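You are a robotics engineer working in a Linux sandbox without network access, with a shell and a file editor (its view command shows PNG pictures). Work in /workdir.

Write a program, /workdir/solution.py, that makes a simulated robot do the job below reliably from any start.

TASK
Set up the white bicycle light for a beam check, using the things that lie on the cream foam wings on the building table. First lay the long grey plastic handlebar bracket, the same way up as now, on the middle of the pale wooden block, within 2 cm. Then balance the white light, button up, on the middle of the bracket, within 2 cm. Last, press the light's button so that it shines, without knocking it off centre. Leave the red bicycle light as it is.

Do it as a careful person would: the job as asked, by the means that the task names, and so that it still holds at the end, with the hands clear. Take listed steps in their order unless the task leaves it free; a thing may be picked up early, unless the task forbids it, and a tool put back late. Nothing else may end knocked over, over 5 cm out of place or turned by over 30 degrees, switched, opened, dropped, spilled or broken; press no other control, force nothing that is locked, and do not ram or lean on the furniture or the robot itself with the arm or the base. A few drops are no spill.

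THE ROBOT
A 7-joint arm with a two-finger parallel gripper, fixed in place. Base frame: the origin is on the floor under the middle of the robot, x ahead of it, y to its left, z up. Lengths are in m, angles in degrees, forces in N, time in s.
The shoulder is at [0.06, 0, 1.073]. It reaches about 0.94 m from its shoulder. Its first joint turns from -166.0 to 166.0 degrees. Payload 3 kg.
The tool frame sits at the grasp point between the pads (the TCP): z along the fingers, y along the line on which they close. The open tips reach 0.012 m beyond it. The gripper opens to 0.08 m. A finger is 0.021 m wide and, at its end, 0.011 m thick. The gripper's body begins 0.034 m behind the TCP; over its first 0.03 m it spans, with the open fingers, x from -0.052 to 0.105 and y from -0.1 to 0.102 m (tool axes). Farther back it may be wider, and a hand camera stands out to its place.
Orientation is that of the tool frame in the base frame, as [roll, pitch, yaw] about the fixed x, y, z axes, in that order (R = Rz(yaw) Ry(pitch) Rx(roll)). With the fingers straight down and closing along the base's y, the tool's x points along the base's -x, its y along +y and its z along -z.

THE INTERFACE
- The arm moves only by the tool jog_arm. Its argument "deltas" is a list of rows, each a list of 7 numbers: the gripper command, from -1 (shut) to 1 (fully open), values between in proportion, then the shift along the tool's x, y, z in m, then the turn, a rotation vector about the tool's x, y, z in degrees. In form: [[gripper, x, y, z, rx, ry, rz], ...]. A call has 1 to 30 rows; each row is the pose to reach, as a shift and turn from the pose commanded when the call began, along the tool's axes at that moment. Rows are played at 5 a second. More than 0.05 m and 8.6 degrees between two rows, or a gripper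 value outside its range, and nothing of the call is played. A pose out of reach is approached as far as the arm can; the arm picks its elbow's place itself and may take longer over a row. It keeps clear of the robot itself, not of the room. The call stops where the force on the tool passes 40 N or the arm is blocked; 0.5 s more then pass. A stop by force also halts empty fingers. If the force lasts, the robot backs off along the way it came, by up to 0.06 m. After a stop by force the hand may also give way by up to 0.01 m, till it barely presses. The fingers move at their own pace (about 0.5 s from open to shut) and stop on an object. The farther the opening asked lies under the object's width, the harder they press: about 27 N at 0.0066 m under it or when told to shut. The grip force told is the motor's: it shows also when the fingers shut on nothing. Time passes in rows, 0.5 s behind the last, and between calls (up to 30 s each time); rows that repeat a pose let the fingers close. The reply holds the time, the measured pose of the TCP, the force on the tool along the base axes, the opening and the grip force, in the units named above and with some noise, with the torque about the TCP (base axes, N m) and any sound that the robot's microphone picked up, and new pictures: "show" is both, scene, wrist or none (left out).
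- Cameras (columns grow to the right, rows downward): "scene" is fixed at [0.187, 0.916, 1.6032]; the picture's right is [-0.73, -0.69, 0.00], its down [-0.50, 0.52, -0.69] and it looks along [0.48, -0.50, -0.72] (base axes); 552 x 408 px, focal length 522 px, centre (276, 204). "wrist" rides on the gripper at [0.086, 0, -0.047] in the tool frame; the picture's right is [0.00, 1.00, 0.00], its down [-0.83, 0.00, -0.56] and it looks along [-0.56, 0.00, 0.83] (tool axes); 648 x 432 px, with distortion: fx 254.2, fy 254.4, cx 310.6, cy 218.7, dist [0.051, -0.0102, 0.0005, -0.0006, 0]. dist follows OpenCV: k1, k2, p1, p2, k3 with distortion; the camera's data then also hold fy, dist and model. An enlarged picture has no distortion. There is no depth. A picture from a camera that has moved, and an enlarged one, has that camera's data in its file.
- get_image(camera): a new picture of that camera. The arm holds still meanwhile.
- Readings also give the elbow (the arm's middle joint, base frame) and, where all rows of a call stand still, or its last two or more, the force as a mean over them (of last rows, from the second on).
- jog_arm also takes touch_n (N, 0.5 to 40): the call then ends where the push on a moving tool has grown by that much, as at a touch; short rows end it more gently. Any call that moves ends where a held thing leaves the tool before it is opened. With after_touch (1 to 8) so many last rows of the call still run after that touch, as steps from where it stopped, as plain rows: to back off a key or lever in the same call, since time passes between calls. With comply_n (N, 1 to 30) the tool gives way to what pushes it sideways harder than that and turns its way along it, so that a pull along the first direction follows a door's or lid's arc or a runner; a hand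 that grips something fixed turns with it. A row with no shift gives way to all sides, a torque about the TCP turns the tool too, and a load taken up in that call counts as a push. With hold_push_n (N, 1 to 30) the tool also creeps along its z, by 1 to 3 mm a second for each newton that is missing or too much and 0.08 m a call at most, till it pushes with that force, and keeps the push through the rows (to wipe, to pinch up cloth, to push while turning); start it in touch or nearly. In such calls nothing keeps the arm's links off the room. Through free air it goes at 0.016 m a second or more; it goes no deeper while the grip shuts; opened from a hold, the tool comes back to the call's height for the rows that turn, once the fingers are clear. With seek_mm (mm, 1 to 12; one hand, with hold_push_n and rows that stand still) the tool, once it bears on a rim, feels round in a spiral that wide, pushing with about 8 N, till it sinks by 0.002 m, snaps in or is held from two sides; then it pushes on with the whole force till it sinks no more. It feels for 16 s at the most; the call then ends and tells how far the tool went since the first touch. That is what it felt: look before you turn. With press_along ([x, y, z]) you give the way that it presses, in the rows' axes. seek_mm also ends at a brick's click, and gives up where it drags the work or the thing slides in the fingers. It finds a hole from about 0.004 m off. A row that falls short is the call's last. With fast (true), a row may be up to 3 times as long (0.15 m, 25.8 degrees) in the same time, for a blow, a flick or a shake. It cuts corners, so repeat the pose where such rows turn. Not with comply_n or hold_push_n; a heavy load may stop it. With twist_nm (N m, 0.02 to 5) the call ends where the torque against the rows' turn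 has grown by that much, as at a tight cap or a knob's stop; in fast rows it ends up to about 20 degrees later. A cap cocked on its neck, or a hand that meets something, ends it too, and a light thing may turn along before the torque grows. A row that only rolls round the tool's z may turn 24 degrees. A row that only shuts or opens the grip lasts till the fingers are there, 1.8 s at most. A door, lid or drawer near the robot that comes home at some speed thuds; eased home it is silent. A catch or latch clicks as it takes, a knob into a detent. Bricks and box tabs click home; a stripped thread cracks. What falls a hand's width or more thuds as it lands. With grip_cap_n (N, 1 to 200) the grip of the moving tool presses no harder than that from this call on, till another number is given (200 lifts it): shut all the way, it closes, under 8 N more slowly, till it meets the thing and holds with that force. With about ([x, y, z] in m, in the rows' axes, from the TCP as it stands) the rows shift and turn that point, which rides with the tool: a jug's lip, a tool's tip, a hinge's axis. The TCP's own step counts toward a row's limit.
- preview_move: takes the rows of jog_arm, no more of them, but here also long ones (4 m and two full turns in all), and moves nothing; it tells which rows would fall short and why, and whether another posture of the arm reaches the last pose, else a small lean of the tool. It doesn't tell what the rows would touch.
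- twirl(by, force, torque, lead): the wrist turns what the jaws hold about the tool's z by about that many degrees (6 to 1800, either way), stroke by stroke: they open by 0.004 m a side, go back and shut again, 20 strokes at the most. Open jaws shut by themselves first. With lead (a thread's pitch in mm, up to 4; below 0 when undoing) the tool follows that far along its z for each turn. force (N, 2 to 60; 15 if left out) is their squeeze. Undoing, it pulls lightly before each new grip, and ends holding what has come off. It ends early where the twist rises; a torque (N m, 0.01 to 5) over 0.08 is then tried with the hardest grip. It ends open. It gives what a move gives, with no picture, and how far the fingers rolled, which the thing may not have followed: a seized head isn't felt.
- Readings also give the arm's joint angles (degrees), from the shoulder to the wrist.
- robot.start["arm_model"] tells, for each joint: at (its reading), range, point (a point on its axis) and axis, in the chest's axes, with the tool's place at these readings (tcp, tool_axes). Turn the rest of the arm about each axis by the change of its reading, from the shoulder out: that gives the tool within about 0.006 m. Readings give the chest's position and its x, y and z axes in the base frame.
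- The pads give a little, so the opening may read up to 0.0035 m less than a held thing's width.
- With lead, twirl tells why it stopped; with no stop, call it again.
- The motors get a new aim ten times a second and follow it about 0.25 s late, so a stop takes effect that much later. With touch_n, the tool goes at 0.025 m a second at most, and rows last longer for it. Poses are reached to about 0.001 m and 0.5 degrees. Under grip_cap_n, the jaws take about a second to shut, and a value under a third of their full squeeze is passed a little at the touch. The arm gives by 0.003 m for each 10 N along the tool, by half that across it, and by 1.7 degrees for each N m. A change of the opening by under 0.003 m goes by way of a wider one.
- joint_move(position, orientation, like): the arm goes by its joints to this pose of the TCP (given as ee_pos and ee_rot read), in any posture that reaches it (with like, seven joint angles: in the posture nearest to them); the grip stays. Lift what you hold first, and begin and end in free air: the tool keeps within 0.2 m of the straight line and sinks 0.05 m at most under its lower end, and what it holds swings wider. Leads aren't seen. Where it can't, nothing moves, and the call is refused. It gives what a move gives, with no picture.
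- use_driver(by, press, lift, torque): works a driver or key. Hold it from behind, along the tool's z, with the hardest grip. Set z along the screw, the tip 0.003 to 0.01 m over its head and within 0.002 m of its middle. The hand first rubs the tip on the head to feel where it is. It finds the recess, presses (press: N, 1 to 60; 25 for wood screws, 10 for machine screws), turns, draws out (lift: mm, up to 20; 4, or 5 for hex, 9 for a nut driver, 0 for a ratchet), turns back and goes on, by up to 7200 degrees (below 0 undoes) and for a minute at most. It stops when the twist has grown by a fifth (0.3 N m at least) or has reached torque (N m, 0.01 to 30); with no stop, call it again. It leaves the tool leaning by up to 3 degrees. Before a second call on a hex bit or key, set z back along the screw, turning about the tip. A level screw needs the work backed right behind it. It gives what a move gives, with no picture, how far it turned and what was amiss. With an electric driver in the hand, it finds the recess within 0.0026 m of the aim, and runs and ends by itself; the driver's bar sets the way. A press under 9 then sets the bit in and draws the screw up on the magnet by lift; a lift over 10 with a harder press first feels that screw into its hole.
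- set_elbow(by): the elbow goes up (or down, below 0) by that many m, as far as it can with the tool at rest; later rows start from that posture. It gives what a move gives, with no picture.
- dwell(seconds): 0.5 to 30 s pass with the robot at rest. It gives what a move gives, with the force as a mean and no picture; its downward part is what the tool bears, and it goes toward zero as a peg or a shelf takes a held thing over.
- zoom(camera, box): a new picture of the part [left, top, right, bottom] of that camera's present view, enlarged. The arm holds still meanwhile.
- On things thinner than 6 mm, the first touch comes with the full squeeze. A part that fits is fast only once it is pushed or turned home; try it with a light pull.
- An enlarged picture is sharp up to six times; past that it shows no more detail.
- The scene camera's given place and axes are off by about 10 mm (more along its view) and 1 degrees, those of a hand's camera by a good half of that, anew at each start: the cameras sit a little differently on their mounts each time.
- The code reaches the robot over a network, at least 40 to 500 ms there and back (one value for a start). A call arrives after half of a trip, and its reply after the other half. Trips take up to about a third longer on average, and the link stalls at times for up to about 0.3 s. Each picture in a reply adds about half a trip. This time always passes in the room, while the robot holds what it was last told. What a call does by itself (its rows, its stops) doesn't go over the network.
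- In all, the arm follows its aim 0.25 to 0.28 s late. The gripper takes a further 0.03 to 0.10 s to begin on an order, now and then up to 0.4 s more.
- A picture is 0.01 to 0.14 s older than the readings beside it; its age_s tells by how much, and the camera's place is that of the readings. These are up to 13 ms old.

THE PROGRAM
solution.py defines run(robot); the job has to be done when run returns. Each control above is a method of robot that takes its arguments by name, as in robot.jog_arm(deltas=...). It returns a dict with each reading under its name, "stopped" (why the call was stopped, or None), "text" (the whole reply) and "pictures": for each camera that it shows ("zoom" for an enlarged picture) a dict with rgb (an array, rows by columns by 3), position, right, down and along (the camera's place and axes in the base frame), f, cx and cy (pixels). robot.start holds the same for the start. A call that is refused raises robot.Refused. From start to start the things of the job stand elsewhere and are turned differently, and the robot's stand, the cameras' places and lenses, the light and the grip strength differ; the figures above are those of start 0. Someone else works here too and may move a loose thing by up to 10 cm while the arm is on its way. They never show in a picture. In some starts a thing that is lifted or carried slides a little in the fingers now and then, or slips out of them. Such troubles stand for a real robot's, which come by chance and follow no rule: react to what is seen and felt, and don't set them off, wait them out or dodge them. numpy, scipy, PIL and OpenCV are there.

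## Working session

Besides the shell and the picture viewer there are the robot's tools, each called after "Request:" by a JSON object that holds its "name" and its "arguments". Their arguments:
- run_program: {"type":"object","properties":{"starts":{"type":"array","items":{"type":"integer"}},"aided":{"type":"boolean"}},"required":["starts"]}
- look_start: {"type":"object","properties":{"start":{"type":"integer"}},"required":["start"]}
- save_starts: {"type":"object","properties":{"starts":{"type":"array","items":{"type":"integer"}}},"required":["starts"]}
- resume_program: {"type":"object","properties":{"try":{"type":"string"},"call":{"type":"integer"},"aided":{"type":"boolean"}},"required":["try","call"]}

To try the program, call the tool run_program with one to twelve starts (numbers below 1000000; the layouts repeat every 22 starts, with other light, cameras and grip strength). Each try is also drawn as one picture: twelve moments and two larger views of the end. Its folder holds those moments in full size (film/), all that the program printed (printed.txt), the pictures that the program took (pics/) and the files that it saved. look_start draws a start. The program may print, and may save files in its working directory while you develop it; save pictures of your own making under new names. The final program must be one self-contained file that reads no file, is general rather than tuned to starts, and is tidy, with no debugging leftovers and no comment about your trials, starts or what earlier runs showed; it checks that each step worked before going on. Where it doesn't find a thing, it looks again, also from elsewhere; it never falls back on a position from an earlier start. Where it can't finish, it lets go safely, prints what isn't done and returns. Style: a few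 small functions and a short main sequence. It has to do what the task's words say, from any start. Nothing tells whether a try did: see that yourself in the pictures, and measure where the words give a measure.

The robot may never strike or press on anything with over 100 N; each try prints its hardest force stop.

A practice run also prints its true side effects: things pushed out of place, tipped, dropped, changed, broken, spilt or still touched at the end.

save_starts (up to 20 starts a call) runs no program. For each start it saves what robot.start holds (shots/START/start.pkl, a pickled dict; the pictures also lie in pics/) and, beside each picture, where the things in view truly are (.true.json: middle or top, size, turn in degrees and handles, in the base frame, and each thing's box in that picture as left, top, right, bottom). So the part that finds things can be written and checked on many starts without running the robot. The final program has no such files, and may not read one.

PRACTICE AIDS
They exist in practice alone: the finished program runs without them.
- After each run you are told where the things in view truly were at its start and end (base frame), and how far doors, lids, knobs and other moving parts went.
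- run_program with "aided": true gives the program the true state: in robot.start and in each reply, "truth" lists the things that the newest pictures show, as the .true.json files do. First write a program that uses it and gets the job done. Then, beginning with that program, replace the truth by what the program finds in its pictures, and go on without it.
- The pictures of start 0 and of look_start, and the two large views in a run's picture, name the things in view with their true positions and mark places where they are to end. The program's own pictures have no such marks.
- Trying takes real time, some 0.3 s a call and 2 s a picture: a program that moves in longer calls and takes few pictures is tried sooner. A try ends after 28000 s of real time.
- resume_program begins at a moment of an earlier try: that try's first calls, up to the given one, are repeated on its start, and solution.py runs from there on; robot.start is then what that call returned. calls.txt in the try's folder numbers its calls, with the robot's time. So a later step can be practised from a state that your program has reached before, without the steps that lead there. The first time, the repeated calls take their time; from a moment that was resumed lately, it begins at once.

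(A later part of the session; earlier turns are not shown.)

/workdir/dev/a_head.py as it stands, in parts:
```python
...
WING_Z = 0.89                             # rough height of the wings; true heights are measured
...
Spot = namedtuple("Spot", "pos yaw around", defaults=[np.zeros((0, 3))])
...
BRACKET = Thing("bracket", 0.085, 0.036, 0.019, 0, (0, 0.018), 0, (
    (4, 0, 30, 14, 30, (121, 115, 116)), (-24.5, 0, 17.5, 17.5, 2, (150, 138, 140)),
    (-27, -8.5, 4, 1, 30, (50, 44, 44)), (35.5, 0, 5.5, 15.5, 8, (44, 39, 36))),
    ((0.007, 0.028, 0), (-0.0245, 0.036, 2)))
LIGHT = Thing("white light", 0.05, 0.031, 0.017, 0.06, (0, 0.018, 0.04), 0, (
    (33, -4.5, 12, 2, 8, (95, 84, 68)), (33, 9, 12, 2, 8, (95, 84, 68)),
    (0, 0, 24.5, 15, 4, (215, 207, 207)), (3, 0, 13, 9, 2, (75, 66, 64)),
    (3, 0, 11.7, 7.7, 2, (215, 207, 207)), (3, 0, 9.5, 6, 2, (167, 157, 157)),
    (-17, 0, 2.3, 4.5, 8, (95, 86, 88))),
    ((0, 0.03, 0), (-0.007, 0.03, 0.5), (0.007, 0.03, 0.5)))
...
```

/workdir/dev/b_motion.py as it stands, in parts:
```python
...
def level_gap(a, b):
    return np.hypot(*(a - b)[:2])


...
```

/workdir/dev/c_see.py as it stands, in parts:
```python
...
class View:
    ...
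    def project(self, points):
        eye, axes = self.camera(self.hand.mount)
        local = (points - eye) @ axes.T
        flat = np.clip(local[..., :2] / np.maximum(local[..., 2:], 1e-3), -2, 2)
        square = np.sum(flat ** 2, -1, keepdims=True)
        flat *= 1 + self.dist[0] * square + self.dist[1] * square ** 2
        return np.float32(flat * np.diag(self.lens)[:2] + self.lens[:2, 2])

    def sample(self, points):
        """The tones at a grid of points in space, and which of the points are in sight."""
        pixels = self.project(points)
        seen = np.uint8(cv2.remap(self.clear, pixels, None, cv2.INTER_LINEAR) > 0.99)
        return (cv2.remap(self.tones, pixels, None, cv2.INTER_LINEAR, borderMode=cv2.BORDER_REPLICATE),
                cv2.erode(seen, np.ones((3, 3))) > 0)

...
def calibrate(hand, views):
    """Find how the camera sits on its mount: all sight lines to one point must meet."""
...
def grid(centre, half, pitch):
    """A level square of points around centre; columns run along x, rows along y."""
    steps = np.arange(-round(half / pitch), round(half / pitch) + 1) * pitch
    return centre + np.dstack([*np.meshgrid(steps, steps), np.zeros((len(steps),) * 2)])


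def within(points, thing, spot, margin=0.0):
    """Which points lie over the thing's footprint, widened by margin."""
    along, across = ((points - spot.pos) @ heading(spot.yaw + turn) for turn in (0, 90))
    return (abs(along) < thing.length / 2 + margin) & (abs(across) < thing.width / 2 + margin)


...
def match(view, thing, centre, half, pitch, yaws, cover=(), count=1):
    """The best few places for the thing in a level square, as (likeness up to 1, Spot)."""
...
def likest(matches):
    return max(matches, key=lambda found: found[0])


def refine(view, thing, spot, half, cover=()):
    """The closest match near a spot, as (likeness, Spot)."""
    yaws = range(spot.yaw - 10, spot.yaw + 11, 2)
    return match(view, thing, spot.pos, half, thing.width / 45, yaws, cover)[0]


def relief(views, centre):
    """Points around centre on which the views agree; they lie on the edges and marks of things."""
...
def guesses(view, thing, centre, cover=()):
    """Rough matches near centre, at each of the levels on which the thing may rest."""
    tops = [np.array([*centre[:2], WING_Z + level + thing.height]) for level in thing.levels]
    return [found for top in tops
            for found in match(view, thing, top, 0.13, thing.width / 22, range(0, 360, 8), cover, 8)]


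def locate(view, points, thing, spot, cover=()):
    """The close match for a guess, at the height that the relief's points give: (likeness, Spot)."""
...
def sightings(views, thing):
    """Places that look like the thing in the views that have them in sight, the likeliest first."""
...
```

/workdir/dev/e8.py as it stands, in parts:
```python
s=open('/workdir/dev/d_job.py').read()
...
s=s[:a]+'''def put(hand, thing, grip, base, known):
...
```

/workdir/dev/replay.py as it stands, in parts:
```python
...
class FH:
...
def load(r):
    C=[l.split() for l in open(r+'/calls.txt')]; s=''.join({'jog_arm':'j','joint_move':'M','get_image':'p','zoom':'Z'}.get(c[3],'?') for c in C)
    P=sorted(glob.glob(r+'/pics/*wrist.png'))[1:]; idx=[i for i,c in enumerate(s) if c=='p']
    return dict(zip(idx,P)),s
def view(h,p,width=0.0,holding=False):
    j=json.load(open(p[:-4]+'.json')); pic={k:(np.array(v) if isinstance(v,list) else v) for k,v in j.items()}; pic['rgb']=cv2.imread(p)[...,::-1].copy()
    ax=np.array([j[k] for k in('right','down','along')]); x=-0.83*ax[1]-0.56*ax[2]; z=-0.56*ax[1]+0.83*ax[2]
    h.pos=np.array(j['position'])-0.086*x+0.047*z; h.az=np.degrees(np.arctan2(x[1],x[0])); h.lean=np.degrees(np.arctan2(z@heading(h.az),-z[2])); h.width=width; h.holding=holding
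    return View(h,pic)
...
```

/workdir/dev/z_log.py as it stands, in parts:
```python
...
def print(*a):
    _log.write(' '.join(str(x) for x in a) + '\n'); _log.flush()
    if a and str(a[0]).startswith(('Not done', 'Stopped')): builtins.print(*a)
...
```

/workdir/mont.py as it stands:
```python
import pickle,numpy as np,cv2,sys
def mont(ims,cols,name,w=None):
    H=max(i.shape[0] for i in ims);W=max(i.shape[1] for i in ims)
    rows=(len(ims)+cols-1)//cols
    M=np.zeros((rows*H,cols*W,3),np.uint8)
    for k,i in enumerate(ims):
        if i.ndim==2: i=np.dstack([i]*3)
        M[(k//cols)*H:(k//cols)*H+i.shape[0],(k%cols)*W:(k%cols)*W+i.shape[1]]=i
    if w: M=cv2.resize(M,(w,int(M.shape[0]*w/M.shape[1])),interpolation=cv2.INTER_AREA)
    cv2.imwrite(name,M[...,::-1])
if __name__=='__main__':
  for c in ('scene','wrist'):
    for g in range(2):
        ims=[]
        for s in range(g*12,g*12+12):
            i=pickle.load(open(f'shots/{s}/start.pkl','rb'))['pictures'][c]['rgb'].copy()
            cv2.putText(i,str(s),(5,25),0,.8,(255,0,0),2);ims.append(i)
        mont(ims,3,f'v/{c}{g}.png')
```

View /workdir/v/m.png

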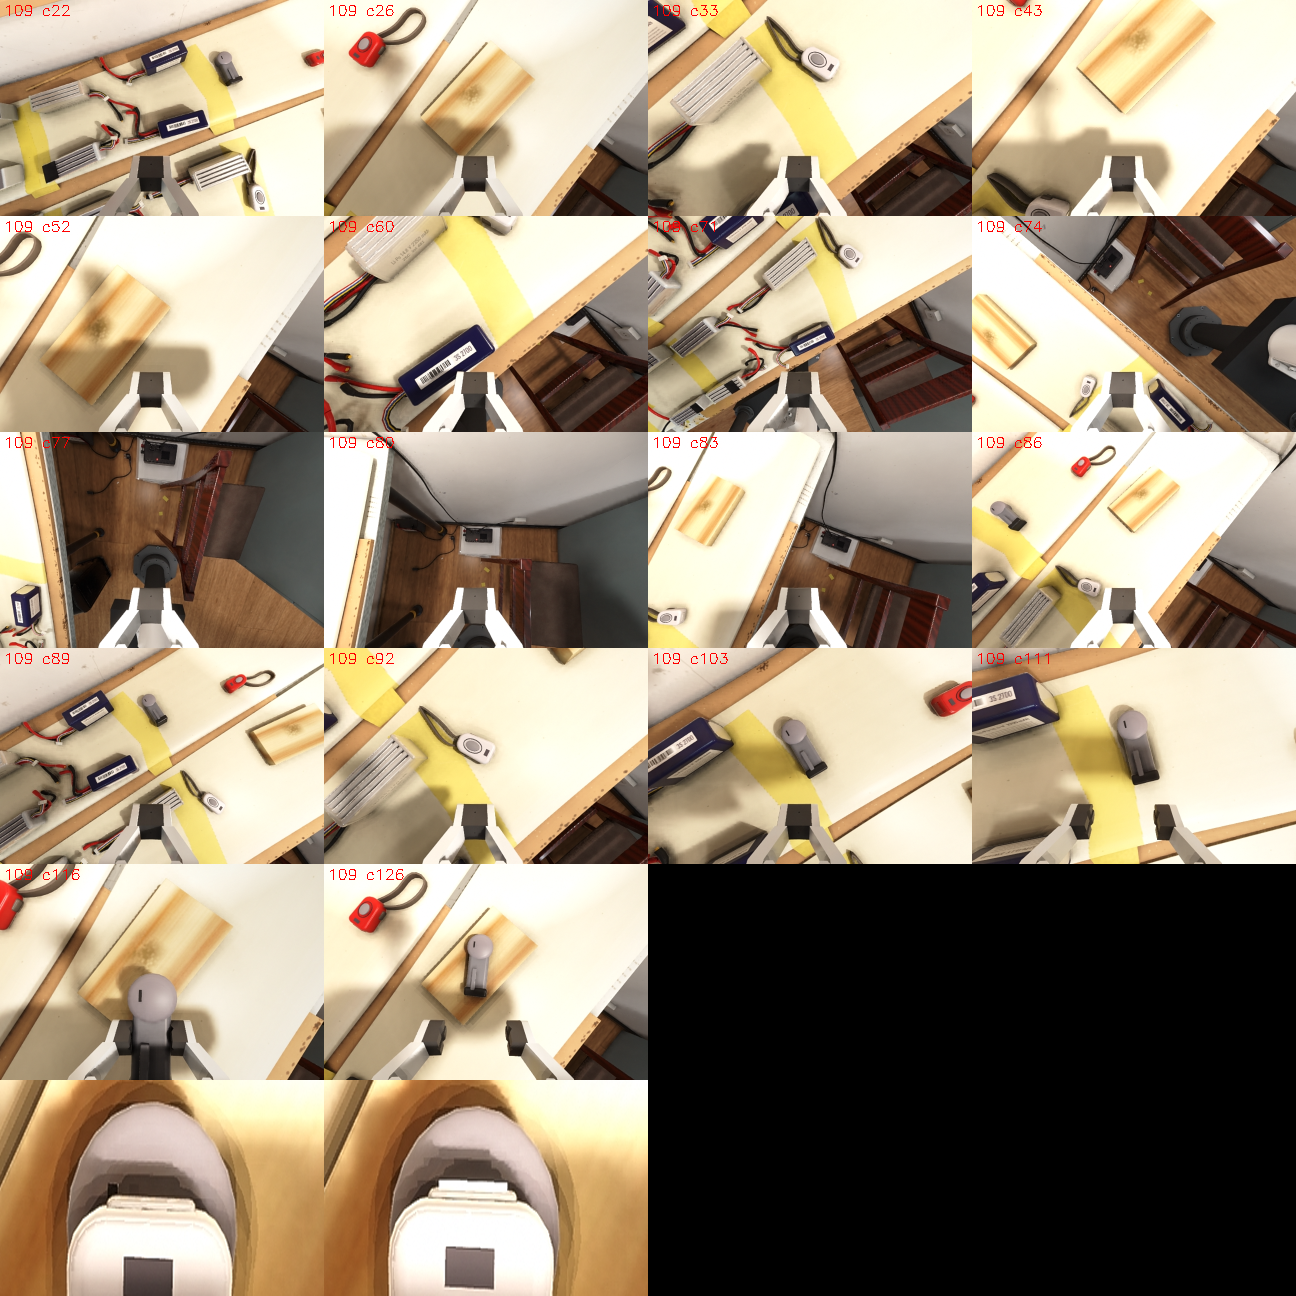

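```bash
cd /workdir && cat > dev/t40.py <<'E'
import sys,re; sys.path.insert(0,'/workdir/dev')
from replay import *
from mont import mont
r='runs/058_start109'; P,s=load(r); K=sorted(P); h=FH(); V=[view(h,P[k]) for k in K[:7]]; calibrate(h,V)
groups=[[i for i in range(m.start(),m.end()) if s[i]=='p'] for m in re.finditer(r'Mjj?p(jp){2,3}',s)]
for g in groups[:2]: calibrate(h,[view(h,P[k]) for k in g])
print(h.mount.round(4)); T=np.array([.511,.749,.909]); thing=BRACKET; pitch=thing.width/20
print([p.round(3) for p in sightings(V,BRACKET)])
ims=[]
for i,v in enumerate(V):
    below=np.array([*v.eye[:2],WING_Z+thing.height])
    M=match(v,thing,below,0.27,pitch,range(0,360,10),count=24)
    near=[(round(float(l),2),sp.pos.round(3),sp.yaw,k) for k,(l,sp) in enumerate(M) if level_gap(sp.pos,T)<0.04]
    print(i,'eye',v.eye.round(2),'gap %.2f'%level_gap(v.eye,T),'seen',v.sample(grid(T,thing.width/2,.005))[1].all(),near,'direct %.2f'%likest(match(v,thing,T,0.012,pitch,range(260,281,5),count=2))[0])
    G=grid(T,0.07,0.0006); ims.append(cv2.remap(v.picture['rgb'],v.project(G),None,cv2.INTER_LINEAR)[::-1].copy())
mont(ims,7,'v/m.png')
E
python3 dev/t40.py
```

```text
[ 0.0043 -0.0018 -0.0012  0.0012  0.0125  0.0046]
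[array([0.51 , 0.749, 0.909]), array([0.04 , 0.376, 0.909]), array([0.32 , 0.383, 0.909])]
0 eye [0.29 0.55 1.2 ] gap 0.29 seen False [] direct 0.00
1 eye [0.48 0.38 1.2 ] gap 0.37 seen True [] direct 0.73
2 eye [0.64 0.18 1.2 ] gap 0.58 seen False [] direct 0.00
3 eye [0.75 0.18 1.2 ] gap 0.62 seen False [] direct 0.00
4 eye [0.66 0.4  1.2 ] gap 0.39 seen False [] direct 0.26
5 eye [0.51 0.56 1.2 ] gap 0.19 seen True [(0.79, array([0.512, 0.749, 0.909]), 270, 0), (-0.14, array([0.513, 0.74 , 0.909]), 90, 2), (0.53, array([0.513, 0.736, 0.909]), 270, 5), (-0.18, array([0.513, 0.727, 0.909]), 90, 6)] direct 0.80
6 eye [0.3  0.67 1.2 ] gap 0.22 seen True [(0.73, array([0.51 , 0.749, 0.909]), 270, 0)] direct 0.74
```

View /workdir/v/m.png

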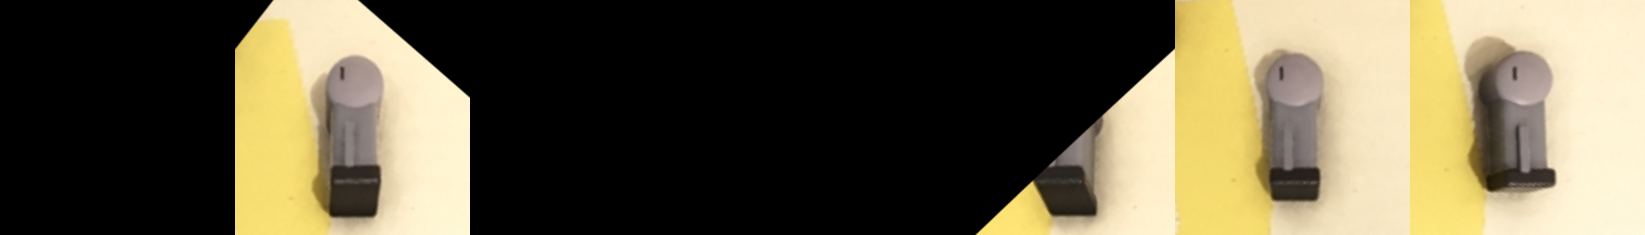

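```bash
cd /workdir && cat > dev/t41.py <<'E'
import sys,re; sys.path.insert(0,'/workdir/dev')
from replay import *
from mont import mont
r='runs/058_start109'; P,s=load(r); K=sorted(P); h=FH(); V=[view(h,P[k]) for k in K[:7]]; calibrate(h,V)
groups=[[i for i in range(m.start(),m.end()) if s[i]=='p'] for m in re.finditer(r'Mjj?p(jp){2,3}',s)]; print(groups)
calibrate(h,[view(h,P[k]) for k in groups[0]])
T=np.array([.454,.463,.907]); thing=LIGHT; pitch=thing.width/20
H=sightings(V,LIGHT); print([p.round(3) for p in H])
ims=[]
for i,v in enumerate(V):
    below=np.array([*v.eye[:2],WING_Z+thing.height])
    M=match(v,thing,below,0.27,pitch,range(0,360,10),count=24)
    near=[(round(float(l),2),sp.pos.round(3),sp.yaw,k) for k,(l,sp) in enumerate(M) if level_gap(sp.pos,T)<0.03]
    print(i,'gap %.2f'%level_gap(v.eye,T),'seen',v.sample(grid(T,thing.width/2,.005))[1].all(),near,'direct %.2f'%likest(match(v,thing,T,0.012,pitch,range(65,86,5),count=2))[0])
    G=grid(T,0.07,0.0006); ims.append(cv2.remap(v.picture['rgb'],v.project(G),None,cv2.INTER_LINEAR)[::-1].copy())
W=[view(h,P[k]) for k in groups[1]]; calibrate(h,W); pts=relief(W,H[0]); print(W[0].eye.round(3))
for sc,g in sorted(guesses(W[0],LIGHT,H[0]),key=lambda e:-e[0])[:4]:
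    own=within(pts,LIGHT,g,-0.002); l=locate(W[0],pts,LIGHT,g)
    print('guess %.2f'%sc,g.pos.round(3),g.yaw,'own',own.sum(),np.percentile(pts[own,2],[10,50,90]).round(3) if own.any() else '','->%.2f'%l[0],l[1].pos.round(3),l[1].yaw)
G=grid(T,0.07,0.0006); ims+=[cv2.remap(v.picture['rgb'],v.project(G),None,cv2.INTER_LINEAR)[::-1].copy() for v in W]
mont(ims,6,'v/m.png')
E
python3 dev/t41.py
```

```text
[[26, 28, 30], [33, 35, 37, 39], [43, 45, 47], [52, 54, 56], [60, 62, 64, 66], [92, 94, 96, 98], [103, 105, 107], [126, 128, 130], [150, 152, 154], [176, 178, 180]]
[array([0.457, 0.462, 0.907]), array([0.692, 0.5  , 0.907]), array([0.814, 0.484, 0.907])]
0 gap 0.18 seen True [(0.64, array([0.452, 0.465, 0.907]), 80, 0), (0.42, array([0.452, 0.463, 0.907]), 260, 10)] direct 0.75
1 gap 0.09 seen True [(0.84, array([0.457, 0.462, 0.907]), 70, 0), (0.46, array([0.454, 0.459, 0.907]), 260, 11)] direct 0.86
2 gap 0.34 seen True [] direct 0.70
3 gap 0.41 seen False [] direct 0.00
4 gap 0.22 seen True [(0.75, array([0.456, 0.464, 0.907]), 70, 0), (0.49, array([0.456, 0.46 , 0.907]), 250, 7)] direct 0.76
5 gap 0.12 seen False [] direct 0.00
6 gap 0.26 seen False [(0.45, array([0.453, 0.467, 0.907]), 80, 7)] direct 0.55
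[0.453 0.449 1.07 ]
guess 0.78 [0.505 0.483 0.907] 112 own 0  ->0.00 [0.505 0.483 0.907] 112
guess 0.45 [0.508 0.482 0.907] 288 own 0  ->0.00 [0.508 0.482 0.907] 288
guess 0.37 [0.499 0.482 0.925] 112 own 0  ->0.00 [0.499 0.482 0.925] 112
guess 0.36 [0.413 0.554 0.947] 8 own 0  ->0.00 [0.413 0.554 0.947] 8
```

View /workdir/v/m.png

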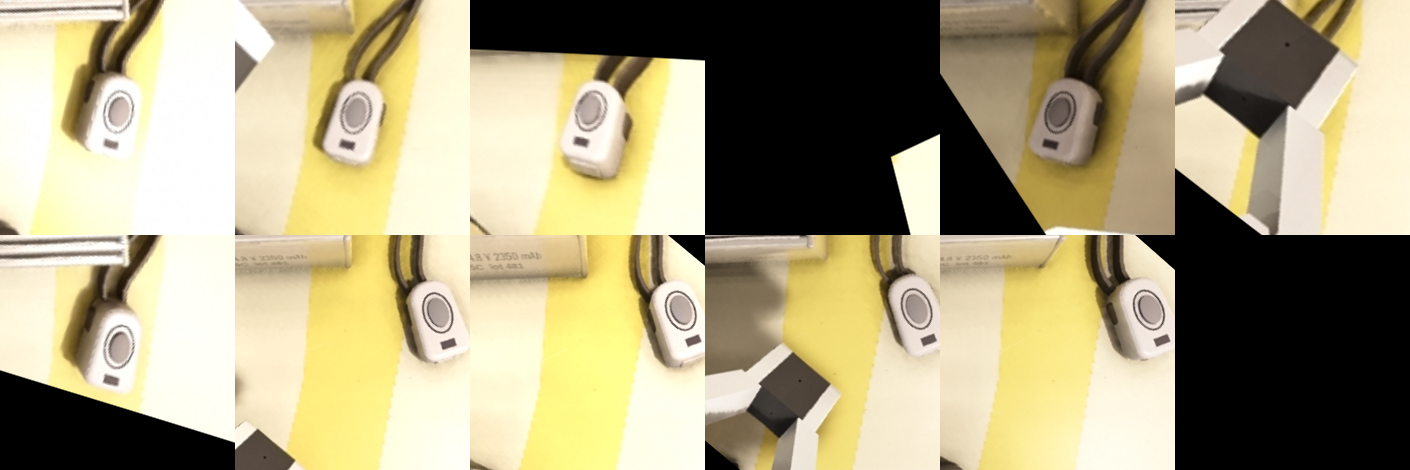

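```bash
cd /workdir && cat > dev/t42.py <<'E'
import sys,re; sys.path.insert(0,'/workdir/dev')
from replay import *
from mont import mont
r='runs/058_start109'; P,s=load(r); K=sorted(P); h=FH(); V=[view(h,P[k]) for k in K[:7]]; calibrate(h,V); print(h.mount.round(4))
groups=[[i for i in range(m.start(),m.end()) if s[i]=='p'] for m in re.finditer(r'Mjj?p(jp){2,3}',s)]
calibrate(h,[view(h,P[k]) for k in groups[0]]); print(h.mount.round(4))
W=[view(h,P[k]) for k in groups[1]]; calibrate(h,W); print(h.mount.round(4))
T=np.array([.505,.483,.903]); ims=[]
for v in W:
    sc,sp=refine(v,LIGHT,Spot(T,112),0.012); print(v.eye.round(3),round(sc,2),sp.pos.round(4),sp.yaw,v.picture['age_s'])
for sub in ([0,1,2,3],[0,1],[0,2],[0,3],[1,2,3]):
    pts=relief([W[i] for i in sub],np.array([.457,.462,.907])); own=within(pts,LIGHT,Spot(T,112)); print(sub,len(pts),own.sum(),np.median(pts[own,2]) if own.any() else '')
W2=[view(h,P[k]) for k in groups[5]]
for v in W2:
    sc,sp=refine(v,LIGHT,Spot(T,112),0.012); print(v.eye.round(3),round(sc,2),sp.pos.round(4),sp.yaw)
E
python3 dev/t42.py; sed -n 30,42p runs/058_start109/calls.txt
```

```text
[ 0.0043 -0.0018 -0.0002  0.0009  0.0126  0.0044]
[ 0.0045 -0.0021 -0.0012  0.0019  0.0132  0.0048]
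[ 0.0043 -0.0018 -0.0012  0.0012  0.0125  0.0046]
[0.453 0.449 1.07 ] 0.8 [0.5071 0.4844 0.903 ] 110 0.043
[0.462 0.39  1.071] 0.75 [0.5126 0.4871 0.903 ] 112 0.045
[0.493 0.495 1.071] 0.84 [0.5119 0.4858 0.903 ] 112 0.04
[0.392 0.45  1.069] 0.74 [0.5133 0.4864 0.903 ] 112 0.043
[0, 1, 2, 3] 1492 0 
[0, 1] 737 0 
[0, 2] 1193 34 0.868
[0, 3] 371 31 0.918
[1, 2, 3] 1326 93 0.904
[0.509 0.471 1.07 ] 0.84 [0.5119 0.4858 0.903 ] 112
[0.515 0.412 1.07 ] 0.79 [0.5119 0.4864 0.903 ] 112
[0.551 0.515 1.071] 0.44 [0.5112 0.4864 0.903 ] 110
[0.45  0.475 1.069] 0.79 [0.5126 0.4858 0.903 ] 112
30 46.0 s jog_arm
31 46.2 s get_image
32 62.2 s joint_move
33 63.4 s jog_arm
34 63.6 s get_image
35 65.4 s jog_arm
36 65.6 s get_image
37 67.4 s jog_arm
38 67.7 s get_image
39 69.6 s jog_arm
40 69.8 s get_image
41 94.2 s jog_arm
42 96.8 s joint_move
```

Request:
{"name": "run_program", "arguments": {"starts": [114,115,117,119,121,122,123,124,125,126,128]}}

```text
start 114: the program ran to its end; ended at 291 s after 154 calls; force stops 0; side effects: none; picture: runs/059_start114/film.png
truly, at the start (base frame, m): handlebar bracket middle [0.404, 0.659, 0.902], turned -90.0 degrees; spruce block middle [0.659, 0.398, 0.9], turned -2.0 degrees; white bicycle light middle [0.563, 0.497, 0.895], turned 62.0 degrees; white light button middle [0.564, 0.5, 0.904], slid to -0.0 (shut 0.0, open 0.001); blue battery pack middle [0.293, 0.329, 0.915], turned -96.0 degrees; foam wing middle [0.289, 0.432, 0.884], turned -90.0 degrees; balance lead middle [0.202, 0.324, 0.911], turned to -0.1 degrees (shut -80.0, open 80.0); red battery lead middle [0.214, 0.345, 0.9], turned to -0.5 degrees (shut -70.0, open 70.0); white battery pack middle [0.344, 0.49, 0.904], turned -88.0 degrees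; black battery lead middle [0.179, 0.366, 0.902], turned to 0.0 degrees (shut -80.0, open 80.0); red battery lead middle [0.149, 0.364, 0.925], turned to -0.0 degrees (shut -80.0, open 80.0); black battery lead middle [0.263, 0.479, 0.892], turned to -0.4 degrees (shut -70.0, open 70.0); red battery lead middle [0.259, 0.484, 0.893], turned to -0.6 degrees (shut -70.0, open 70.0); red battery lead middle [0.169, 0.388, 0.894], turned to 0.0 degrees (shut -80.0, open 80.0); black battery lead middle [0.133, 0.357, 0.913], turned to -0.0 degrees (shut -80.0, open 80.0); balance lead middle [0.227, 0.485, 0.9], turned to -0.9 degrees (shut -80.0, open 80.0)
truly, at the end (base frame, m): handlebar bracket middle [0.658, 0.402, 0.92], turned -151.0 degrees; spruce block middle [0.659, 0.398, 0.9], turned -2.0 degrees; white bicycle light middle [0.659, 0.405, 0.938], turned -152.0 degrees; white light button middle [0.656, 0.404, 0.948], slid to -0.0 (shut 0.0, open 0.001); rubber strap middle [0.61, 0.383, 0.938], turned to -8.3 degrees (shut -85.0, open 85.0); foam wing middle [0.289, 0.432, 0.884], turned -90.0 degrees; white battery pack middle [0.344, 0.49, 0.904], turned -88.0 degrees; blue battery pack middle [0.293, 0.329, 0.915], turned -96.0 degrees; red light button middle [0.675, 0.651, 0.91], slid to -0.0 (shut 0.0, open 0.001); red bicycle light middle [0.672, 0.65, 0.9], turned 0.0 degrees; rubber strap middle [0.727, 0.631, 0.896], turned to 0.2 degrees (shut -85.0, open 85.0); fibreboard building board middle [0.373, 0.555, 0.874], turned -90.0 degrees; blue battery pack middle [0.303, 0.607, 0.914], turned -94.0 degrees; balance lead middle [0.227, 0.485, 0.899], turned to -1.7 degrees (shut -80.0, open 80.0); red battery lead middle [0.214, 0.345, 0.9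], turned to -0.6 degrees (shut -70.0, open 70.0); balance lead middle [0.202, 0.324, 0.91], turned to -0.6 degrees (shut -80.0, open 80.0)
truly, parts that move: white light button slides from 0 (shut) to 1 (open) mm: -0 at the start, -0 to -0 on the way, -0 at the end; balance lead turns from -80 (shut) to 80 (open) degrees: -0.1 at the start, -0.6 to -0.1 on the way, -0.6 at the end; red battery lead turns from -70 (shut) to 70 (open) degrees: -0.5 at the start, -0.6 to -0.5 on the way, -0.6 at the end; black battery lead turns from -80 (shut) to 80 (open) degrees: 0 at the start, 0 to 0 on the way, 0 at the end; red battery lead turns from -80 (shut) to 80 (open) degrees: -0 at the start, -0 to -0 on the way, -0 at the end; black battery lead turns from -70 (shut) to 70 (open) degrees: -0.4 at the start, -0.4 to -0.4 on the way, -0.4 at the end; red battery lead turns from -70 (shut) to 70 (open) degrees: -0.6 at the start, -0.7 to -0.6 on the way, -0.7 at the end; red battery lead turns from -80 (shut) to 80 (open) degrees: 0 at the start, 0 to 0 on the way, 0 at the end

start 115: the program ran to its end; ended at 263 s after 125 calls; force stops 0; side effects: none; picture: runs/059_start115/film.png
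truly, at the start (base frame, m): handlebar bracket middle [0.491, 0.633, 0.903], turned -90.0 degrees; spruce block middle [0.64, 0.41, 0.9], turned 0.0 degrees; white bicycle light middle [0.523, 0.338, 0.902], turned 97.0 degrees; white light button middle [0.522, 0.342, 0.912], slid to -0.0 (shut 0.0, open 0.001); balance lead middle [0.15, 0.482, 0.914], turned to -0.0 degrees (shut -80.0, open 80.0); black battery lead middle [0.139, 0.471, 0.906], turned to -0.2 degrees (shut -70.0, open 70.0); red battery lead middle [0.141, 0.475, 0.899], turned to -0.2 degrees (shut -70.0, open 70.0); silver battery pack marked 7 middle [0.06, 0.488, 0.903], turned -88.0 degrees; black battery lead middle [0.172, 0.439, 0.903], turned to 0.0 degrees (shut -80.0, open 80.0); red battery lead middle [0.149, 0.364, 0.925], turned to -0.0 degrees (shut -80.0, open 80.0); red battery lead middle [0.164, 0.435, 0.897], turned to 0.0 degrees (shut -80.0, open 80.0); balance lead middle [0.144, 0.617, 0.927], turned to -0.0 degrees (shut -80.0, open 80.0); black battery lead middle [0.133, 0.357, 0.913], turned to -0.0 degrees (shut -80.0, open 80.0); red battery lead middle [0.105, 0.339, 0.922], turned to -0.3 degrees (shut -70.0, open 70.0); red battery lead middle [0.198, 0.493, 0.89], turned to 0.0 degrees (shut -80.0, open 80.0); balance lead middle [0.227, 0.485, 0.9], turned to -0.9 degrees (shut -80.0, open 80.0)
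truly, at the end (base frame, m): handlebar bracket middle [0.645, 0.414, 0.919], turned 30.0 degrees; spruce block middle [0.64, 0.41, 0.9], turned 0.0 degrees; white bicycle light middle [0.648, 0.418, 0.937], turned -153.0 degrees; white light button middle [0.645, 0.417, 0.947], slid to -0.0 (shut 0.0, open 0.001); rubber strap middle [0.597, 0.397, 0.933], turned to 5.2 degrees (shut -85.0, open 85.0); foam wing middle [0.289, 0.432, 0.884], turned -90.0 degrees; white battery pack middle [0.344, 0.49, 0.904], turned -88.0 degrees; blue battery pack middle [0.293, 0.329, 0.915], turned -96.0 degrees; red light button middle [0.675, 0.65, 0.91], slid to -0.0 (shut 0.0, open 0.001); red bicycle light middle [0.672, 0.65, 0.9], turned 0.0 degrees; rubber strap middle [0.727, 0.631, 0.896], turned to 0.2 degrees (shut -85.0, open 85.0); fibreboard building board middle [0.373, 0.555, 0.874], turned -90.0 degrees; red battery lead middle [0.259, 0.484, 0.893], turned to -1.0 degrees (shut -70.0, open 70.0); blue battery pack middle [0.303, 0.607, 0.914], turned -94.0 degrees; balance lead middle [0.227, 0.485, 0.9], turned to -1.6 degrees (shut -80.0, open 80.0); red battery lead middle [0.214, 0.345, 0.9], turned to -0.6 degrees (shut -70.0, open 70.0)
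truly, parts that move: white light button slides from 0 (shut) to 1 (open) mm: -0 at the start, -0 to -0 on the way, -0 at the end; balance lead turns from -80 (shut) to 80 (open) degrees: -0 at the start, -0 to -0 on the way, -0 at the end; black battery lead turns from -70 (shut) to 70 (open) degrees: -0.2 at the start, -0.2 to -0.2 on the way, -0.2 at the end; red battery lead turns from -70 (shut) to 70 (open) degrees: -0.2 at the start, -0.2 to -0.2 on the way, -0.2 at the end; black battery lead turns from -80 (shut) to 80 (open) degrees: 0 at the start, 0 to 0 on the way, 0 at the end; red battery lead turns from -80 (shut) to 80 (open) degrees: -0 at the start, -0 to -0 on the way, -0 at the end; red battery lead turns from -80 (shut) to 80 (open) degrees: 0 at the start, 0 to 0 on the way, 0 at the end; balance lead turns from -80 (shut) to 80 (open) degrees: -0 at the start, -0 to -0 on the way, -0 at the end

start 117: the program ran to its end; ended at 372 s after 192 calls; force stops 0; side effects: none; picture: runs/059_start117/film.png
truly, at the start (base frame, m): handlebar bracket middle [0.493, 0.682, 0.9], turned -90.0 degrees; spruce block middle [0.807, 0.468, 0.897], turned 93.0 degrees; white bicycle light middle [0.522, 0.329, 0.903], turned 164.0 degrees; white light button middle [0.519, 0.331, 0.912], slid to -0.0 (shut 0.0, open 0.001); blue battery pack middle [0.393, 0.329, 0.915], turned -96.0 degrees; balance lead middle [0.302, 0.324, 0.911], turned to -0.1 degrees (shut -80.0, open 80.0); black battery lead middle [0.317, 0.331, 0.898], turned to -0.3 degrees (shut -70.0, open 70.0); red battery lead middle [0.314, 0.345, 0.9], turned to -0.5 degrees (shut -70.0, open 70.0); rubber strap middle [0.471, 0.348, 0.896], turned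 to 0.2 degrees (shut -85.0, open 85.0); black battery lead middle [0.279, 0.366, 0.902], turned to 0.0 degrees (shut -80.0, open 80.0); foam wing middle [0.389, 0.432, 0.884], turned -90.0 degrees; red battery lead middle [0.269, 0.388, 0.894], turned to 0.0 degrees (shut -80.0, open 80.0); black battery lead middle [0.272, 0.439, 0.903], turned to 0.0 degrees (shut -80.0, open 80.0)
truly, at the end (base frame, m): handlebar bracket middle [0.806, 0.47, 0.917], turned -153.0 degrees; spruce block middle [0.807, 0.468, 0.897], turned 93.0 degrees; white bicycle light middle [0.806, 0.474, 0.935], turned -155.0 degrees; white light button middle [0.804, 0.474, 0.945], slid to -0.0 (shut 0.0, open 0.001); rubber strap middle [0.755, 0.455, 0.933], turned to -4.9 degrees (shut -85.0, open 85.0); foam wing middle [0.389, 0.432, 0.884], turned -90.0 degrees; white battery pack middle [0.444, 0.489, 0.904], turned -88.0 degrees; blue battery pack middle [0.393, 0.329, 0.915], turned -96.0 degrees; red light button middle [0.775, 0.65, 0.91], slid to -0.0 (shut 0.0, open 0.001); red bicycle light middle [0.772, 0.65, 0.9], turned 0.0 degrees; rubber strap middle [0.827, 0.631, 0.896], turned to 0.2 degrees (shut -85.0, open 85.0); fibreboard building board middle [0.473, 0.555, 0.874], turned -90.0 degrees; black battery lead middle [0.363, 0.479, 0.892], turned to -0.5 degrees (shut -70.0, open 70.0); blue battery pack middle [0.403, 0.607, 0.914], turned -94.0 degrees; balance lead middle [0.327, 0.485, 0.9], turned to -1.5 degrees (shut -80.0, open 80.0); red battery lead middle [0.314, 0.345, 0.9], turned to -0.6 degrees (shut -70.0, open 70.0)
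truly, parts that move: white light button slides from 0 (shut) to 1 (open) mm: -0 at the start, -0 to -0 on the way, -0 at the end; balance lead turns from -80 (shut) to 80 (open) degrees: -0.1 at the start, -1.5 to -0.1 on the way, -1.5 at the end; black battery lead turns from -70 (shut) to 70 (open) degrees: -0.3 at the start, -0.4 to -0.3 on the way, -0.4 at the end; red battery lead turns from -70 (shut) to 70 (open) degrees: -0.5 at the start, -0.6 to -0.5 on the way, -0.6 at the end; rubber strap turns from -85 (shut) to 85 (open) degrees: 0.2 at the start, 0.2 to 0.9 on the way, 0.9 at the end; black battery lead turns from -80 (shut) to 80 (open) degrees: 0 at the start, 0 to 0 on the way, 0 at the end; red battery lead turns from -80 (shut) to 80 (open) degrees: 0 at the start, 0 to 0 on the way, 0 at the end; black battery lead turns from -80 (shut) to 80 (open) degrees: 0 at the start, 0 to 0 on the way, 0 at the end

start 119: the program ran to its end; ended at 273 s after 144 calls; force stops 0; side effects: none; picture: runs/059_start119/film.png
truly, at the start (base frame, m): handlebar bracket middle [0.392, 0.693, 0.902], turned -90.0 degrees; spruce block middle [0.704, 0.452, 0.9], turned -14.0 degrees; white bicycle light middle [0.46, 0.457, 0.899], turned -83.0 degrees; white light button middle [0.461, 0.455, 0.909], slid to -0.0 (shut 0.0, open 0.001); red battery lead middle [0.149, 0.414, 0.925], turned to -0.0 degrees (shut -80.0, open 80.0); balance lead middle [0.15, 0.532, 0.914], turned to -0.0 degrees (shut -80.0, open 80.0); black battery lead middle [0.172, 0.489, 0.903], turned to 0.0 degrees (shut -80.0, open 80.0); black battery lead middle [0.139, 0.521, 0.906], turned to -0.2 degrees (shut -70.0, open 70.0); balance lead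 middle [0.227, 0.535, 0.9], turned to -0.9 degrees (shut -80.0, open 80.0); red battery lead middle [0.164, 0.485, 0.897], turned to 0.0 degrees (shut -80.0, open 80.0); black battery lead middle [0.179, 0.416, 0.902], turned to 0.0 degrees (shut -80.0, open 80.0); black battery lead middle [0.133, 0.407, 0.913], turned to -0.0 degrees (shut -80.0, open 80.0); balance lead middle [0.202, 0.374, 0.911], turned to -0.1 degrees (shut -80.0, open 80.0); red battery lead middle [0.141, 0.525, 0.899], turned to -0.2 degrees (shut -70.0, open 70.0); red battery lead middle [0.169, 0.438, 0.894], turned to 0.0 degrees (shut -80.0, open 80.0); black battery lead middle [0.208, 0.525, 0.89], turned to 0.0 degrees (shut -80.0, open 80.0)
truly, at the end (base frame, m): handlebar bracket middle [0.706, 0.454, 0.92], turned -150.0 degrees; spruce block middle [0.704, 0.452, 0.9], turned -14.0 degrees; white bicycle light middle [0.704, 0.455, 0.939], turned -148.0 degrees; white light button middle [0.702, 0.454, 0.948], slid to -0.0 (shut 0.0, open 0.001); rubber strap middle [0.656, 0.43, 0.937], turned to -3.9 degrees (shut -85.0, open 85.0); foam wing middle [0.289, 0.482, 0.884], turned -90.0 degrees; white battery pack middle [0.344, 0.54, 0.904], turned -88.0 degrees; red light button middle [0.675, 0.701, 0.91], slid to -0.0 (shut 0.0, open 0.001); red bicycle light middle [0.672, 0.7, 0.9], turned 0.0 degrees; rubber strap middle [0.727, 0.681, 0.896], turned to 0.2 degrees (shut -85.0, open 85.0); blue battery pack middle [0.293, 0.379, 0.915], turned -96.0 degrees; fibreboard building board middle [0.373, 0.605, 0.874], turned -90.0 degrees; blue battery pack middle [0.303, 0.657, 0.914], turned -94.0 degrees; red battery lead middle [0.214, 0.395, 0.9], turned to -0.6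 degrees (shut -70.0, open 70.0); balance lead middle [0.227, 0.535, 0.9], turned to -1.4 degrees (shut -80.0, open 80.0); balance lead middle [0.202, 0.374, 0.911], turned to -0.4 degrees (shut -80.0, open 80.0)
truly, parts that move: white light button slides from 0 (shut) to 1 (open) mm: -0 at the start, -0 to -0 on the way, -0 at the end; red battery lead turns from -80 (shut) to 80 (open) degrees: -0 at the start, -0 to -0 on the way, -0 at the end; balance lead turns from -80 (shut) to 80 (open) degrees: -0 at the start, -0 to -0 on the way, -0 at the end; black battery lead turns from -80 (shut) to 80 (open) degrees: 0 at the start, 0 to 0 on the way, 0 at the end; black battery lead turns from -70 (shut) to 70 (open) degrees: -0.2 at the start, -0.2 to -0.2 on the way, -0.2 at the end; balance lead turns from -80 (shut) to 80 (open) degrees: -0.9 at the start, -1.4 to -0.9 on the way, -1.4 at the end; red battery lead turns from -80 (shut) to 80 (open) degrees: 0 at the start, 0 to 0 on the way, 0 at the end; black battery lead turns from -80 (shut) to 80 (open) degrees: 0 at the start, 0 to 0 on the way, 0 at the end

start 121: the program ran to its end; ended at 234 s after 120 calls; force stops 0; side effects: none; picture: runs/059_start121/film.png
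truly, at the start (base frame, m): handlebar bracket middle [0.491, 0.778, 0.898], turned -90.0 degrees; spruce block middle [0.662, 0.513, 0.897], turned -24.0 degrees; white bicycle light middle [0.556, 0.376, 0.903], turned 147.0 degrees; white light button middle [0.554, 0.378, 0.913], slid to -0.0 (shut 0.0, open 0.001); blue battery pack middle [0.293, 0.379, 0.915], turned -96.0 degrees; balance lead middle [0.202, 0.374, 0.911], turned to -0.1 degrees (shut -80.0, open 80.0); foam wing middle [0.289, 0.482, 0.884], turned -90.0 degrees; black battery lead middle [0.217, 0.381, 0.898], turned to -0.3 degrees (shut -70.0, open 70.0); red battery lead middle [0.214, 0.395, 0.9], turned to -0.5 degrees (shut -70.0, open 70.0); red battery lead middle [0.149, 0.414, 0.925], turned to -0.0 degrees (shut -80.0, open 80.0); black battery lead middle [0.179, 0.416, 0.902], turned to 0.0 degrees (shut -80.0, open 80.0); white battery pack middle [0.344, 0.539, 0.904], turned -88.0 degrees; rubber strap middle [0.513, 0.409, 0.896], turned to 0.2 degrees (shut -85.0, open 85.0); red battery lead middle [0.169, 0.438, 0.894], turned to 0.0 degrees (shut -80.0, open 80.0); black battery lead middle [0.133, 0.407, 0.913], turned to -0.0 degrees (shut -80.0, open 80.0); black battery lead middle [0.263, 0.529, 0.892], turned to -0.4 degrees (shut -70.0, open 70.0)
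truly, at the end (base frame, m): handlebar bracket middle [0.667, 0.517, 0.917], turned -146.0 degrees; spruce block middle [0.662, 0.513, 0.897], turned -24.0 degrees; white bicycle light middle [0.668, 0.52, 0.935], turned -146.0 degrees; white light button middle [0.665, 0.519, 0.945], slid to -0.0 (shut 0.0, open 0.001); rubber strap middle [0.621, 0.493, 0.935], turned to -9.0 degrees (shut -85.0, open 85.0); foam wing middle [0.289, 0.482, 0.884], turned -90.0 degrees; white battery pack middle [0.344, 0.54, 0.904], turned -88.0 degrees; red light button middle [0.675, 0.7, 0.91], slid to -0.0 (shut 0.0, open 0.001); red bicycle light middle [0.672, 0.7, 0.9], turned 0.0 degrees; rubber strap middle [0.727, 0.681, 0.896], turned to 0.2 degrees (shut -85.0, open 85.0); blue battery pack middle [0.293, 0.379, 0.915], turned -96.0 degrees; fibreboard building board middle [0.373, 0.605, 0.874], turned -90.0 degrees; blue battery pack middle [0.303, 0.657, 0.914], turned -94.0 degrees; balance lead middle [0.227, 0.535, 0.9], turned to -1.4 degrees (shut -80.0, open 80.0); foam wing middle [0.285, 0.738, 0.883], turned -90.0 degrees; red battery lead middle [0.214, 0.395, 0.9], turned to -0.6 degrees (shut -70.0, open 70.0)
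truly, parts that move: white light button slides from 0 (shut) to 1 (open) mm: -0 at the start, -0 to -0 on the way, -0 at the end; balance lead turns from -80 (shut) to 80 (open) degrees: -0.1 at the start, -1.4 to -0 on the way, -1.4 at the end; black battery lead turns from -70 (shut) to 70 (open) degrees: -0.3 at the start, -0.3 to -0.3 on the way, -0.3 at the end; red battery lead turns from -70 (shut) to 70 (open) degrees: -0.5 at the start, -0.5 to -0.5 on the way, -0.5 at the end; red battery lead turns from -80 (shut) to 80 (open) degrees: -0 at the start, -0 to -0 on the way, -0 at the end; black battery lead turns from -80 (shut) to 80 (open) degrees: 0 at the start, 0 to 0 on the way, 0 at the end; rubber strap turns from -85 (shut) to 85 (open) degrees: 0.2 at the start, 0.2 to 0.2 on the way, 0.2 at the end; red battery lead turns from -80 (shut) to 80 (open) degrees: 0 at the start, 0 to 0 on the way, 0 at the end

start 122: the program ran to its end; ended at 484 s after 245 calls; force stops 0; side effects: none; picture: runs/059_start122/film.png
truly, at the start (base frame, m): handlebar bracket middle [0.602, 0.751, 0.897], turned -90.0 degrees; spruce block middle [0.789, 0.417, 0.899], turned 179.0 degrees; white bicycle light middle [0.337, 0.427, 0.897], turned -37.0 degrees; white light button middle [0.34, 0.426, 0.907], slid to -0.0 (shut 0.0, open 0.001); red battery lead middle [0.199, 0.364, 0.925], turned to -0.0 degrees (shut -80.0, open 80.0); black battery lead middle [0.222, 0.439, 0.903], turned to 0.0 degrees (shut -80.0, open 80.0); balance lead middle [0.2, 0.482, 0.914], turned to -0.0 degrees (shut -80.0, open 80.0); black battery lead middle [0.229, 0.366, 0.902], turned to 0.0 degrees (shut -80.0, open 80.0); black battery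 lead middle [0.183, 0.357, 0.913], turned to -0.0 degrees (shut -80.0, open 80.0); balance lead middle [0.252, 0.324, 0.911], turned to -0.1 degrees (shut -80.0, open 80.0); red battery lead middle [0.214, 0.435, 0.897], turned to 0.0 degrees (shut -80.0, open 80.0); red battery lead middle [0.219, 0.388, 0.894], turned to 0.0 degrees (shut -80.0, open 80.0); black battery lead middle [0.189, 0.471, 0.906], turned to -0.2 degrees (shut -70.0, open 70.0); red battery lead middle [0.264, 0.345, 0.9], turned to -0.5 degrees (shut -70.0, open 70.0); red battery lead middle [0.155, 0.339, 0.922], turned to -0.3 degrees (shut -70.0, open 70.0); balance lead middle [0.277, 0.485, 0.9], turned to -0.9 degrees (shut -80.0, open 80.0)
truly, at the end (base frame, m): handlebar bracket middle [0.786, 0.416, 0.919], turned -155.0 degrees; spruce block middle [0.789, 0.417, 0.899], turned 179.0 degrees; white bicycle light middle [0.79, 0.417, 0.938], turned -156.0 degrees; white light button middle [0.787, 0.416, 0.948], slid to -0.0 (shut 0.0, open 0.001); rubber strap middle [0.739, 0.399, 0.936], turned to -3.7 degrees (shut -85.0, open 85.0); red light button middle [0.725, 0.651, 0.91], slid to -0.0 (shut 0.0, open 0.001); red bicycle light middle [0.722, 0.65, 0.9], turned 0.0 degrees; rubber strap middle [0.777, 0.631, 0.896], turned to 0.2 degrees (shut -85.0, open 85.0); foam wing middle [0.339, 0.432, 0.884], turned -90.0 degrees; white battery pack middle [0.395, 0.492, 0.904], turned -88.0 degrees; blue battery pack middle [0.343, 0.329, 0.915], turned -96.0 degrees; fibreboard building board middle [0.423, 0.555, 0.874], turned -90.0 degrees; black battery lead middle [0.313, 0.481, 0.892], turned to -0.5 degrees (shut -70.0, open 70.0); red battery lead middle [0.309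, 0.486, 0.893], turned to -1.0 degrees (shut -70.0, open 70.0); blue battery pack middle [0.353, 0.607, 0.914], turned -94.0 degrees; balance lead middle [0.278, 0.487, 0.899], turned to -2.1 degrees (shut -80.0, open 80.0)
truly, parts that move: white light button slides from 0 (shut) to 1 (open) mm: -0 at the start, -0 to -0 on the way, -0 at the end; red battery lead turns from -80 (shut) to 80 (open) degrees: -0 at the start, -0 to -0 on the way, -0 at the end; black battery lead turns from -80 (shut) to 80 (open) degrees: 0 at the start, 0 to 0 on the way, 0 at the end; balance lead turns from -80 (shut) to 80 (open) degrees: -0 at the start, -0 to -0 on the way, -0 at the end; black battery lead turns from -80 (shut) to 80 (open) degrees: 0 at the start, 0 to 0 on the way, 0 at the end; black battery lead turns from -80 (shut) to 80 (open) degrees: -0 at the start, -0 to -0 on the way, -0 at the end; balance lead turns from -80 (shut) to 80 (open) degrees: -0.1 at the start, -0.6 to -0.1 on the way, -0.6 at the end; red battery lead turns from -80 (shut) to 80 (open) degrees: 0 at the start, 0 to 0 on the way, 0 at the end

start 123: the program ran to its end; ended at 281 s after 127 calls; force stops 0; side effects: none; picture: runs/059_start123/film.png
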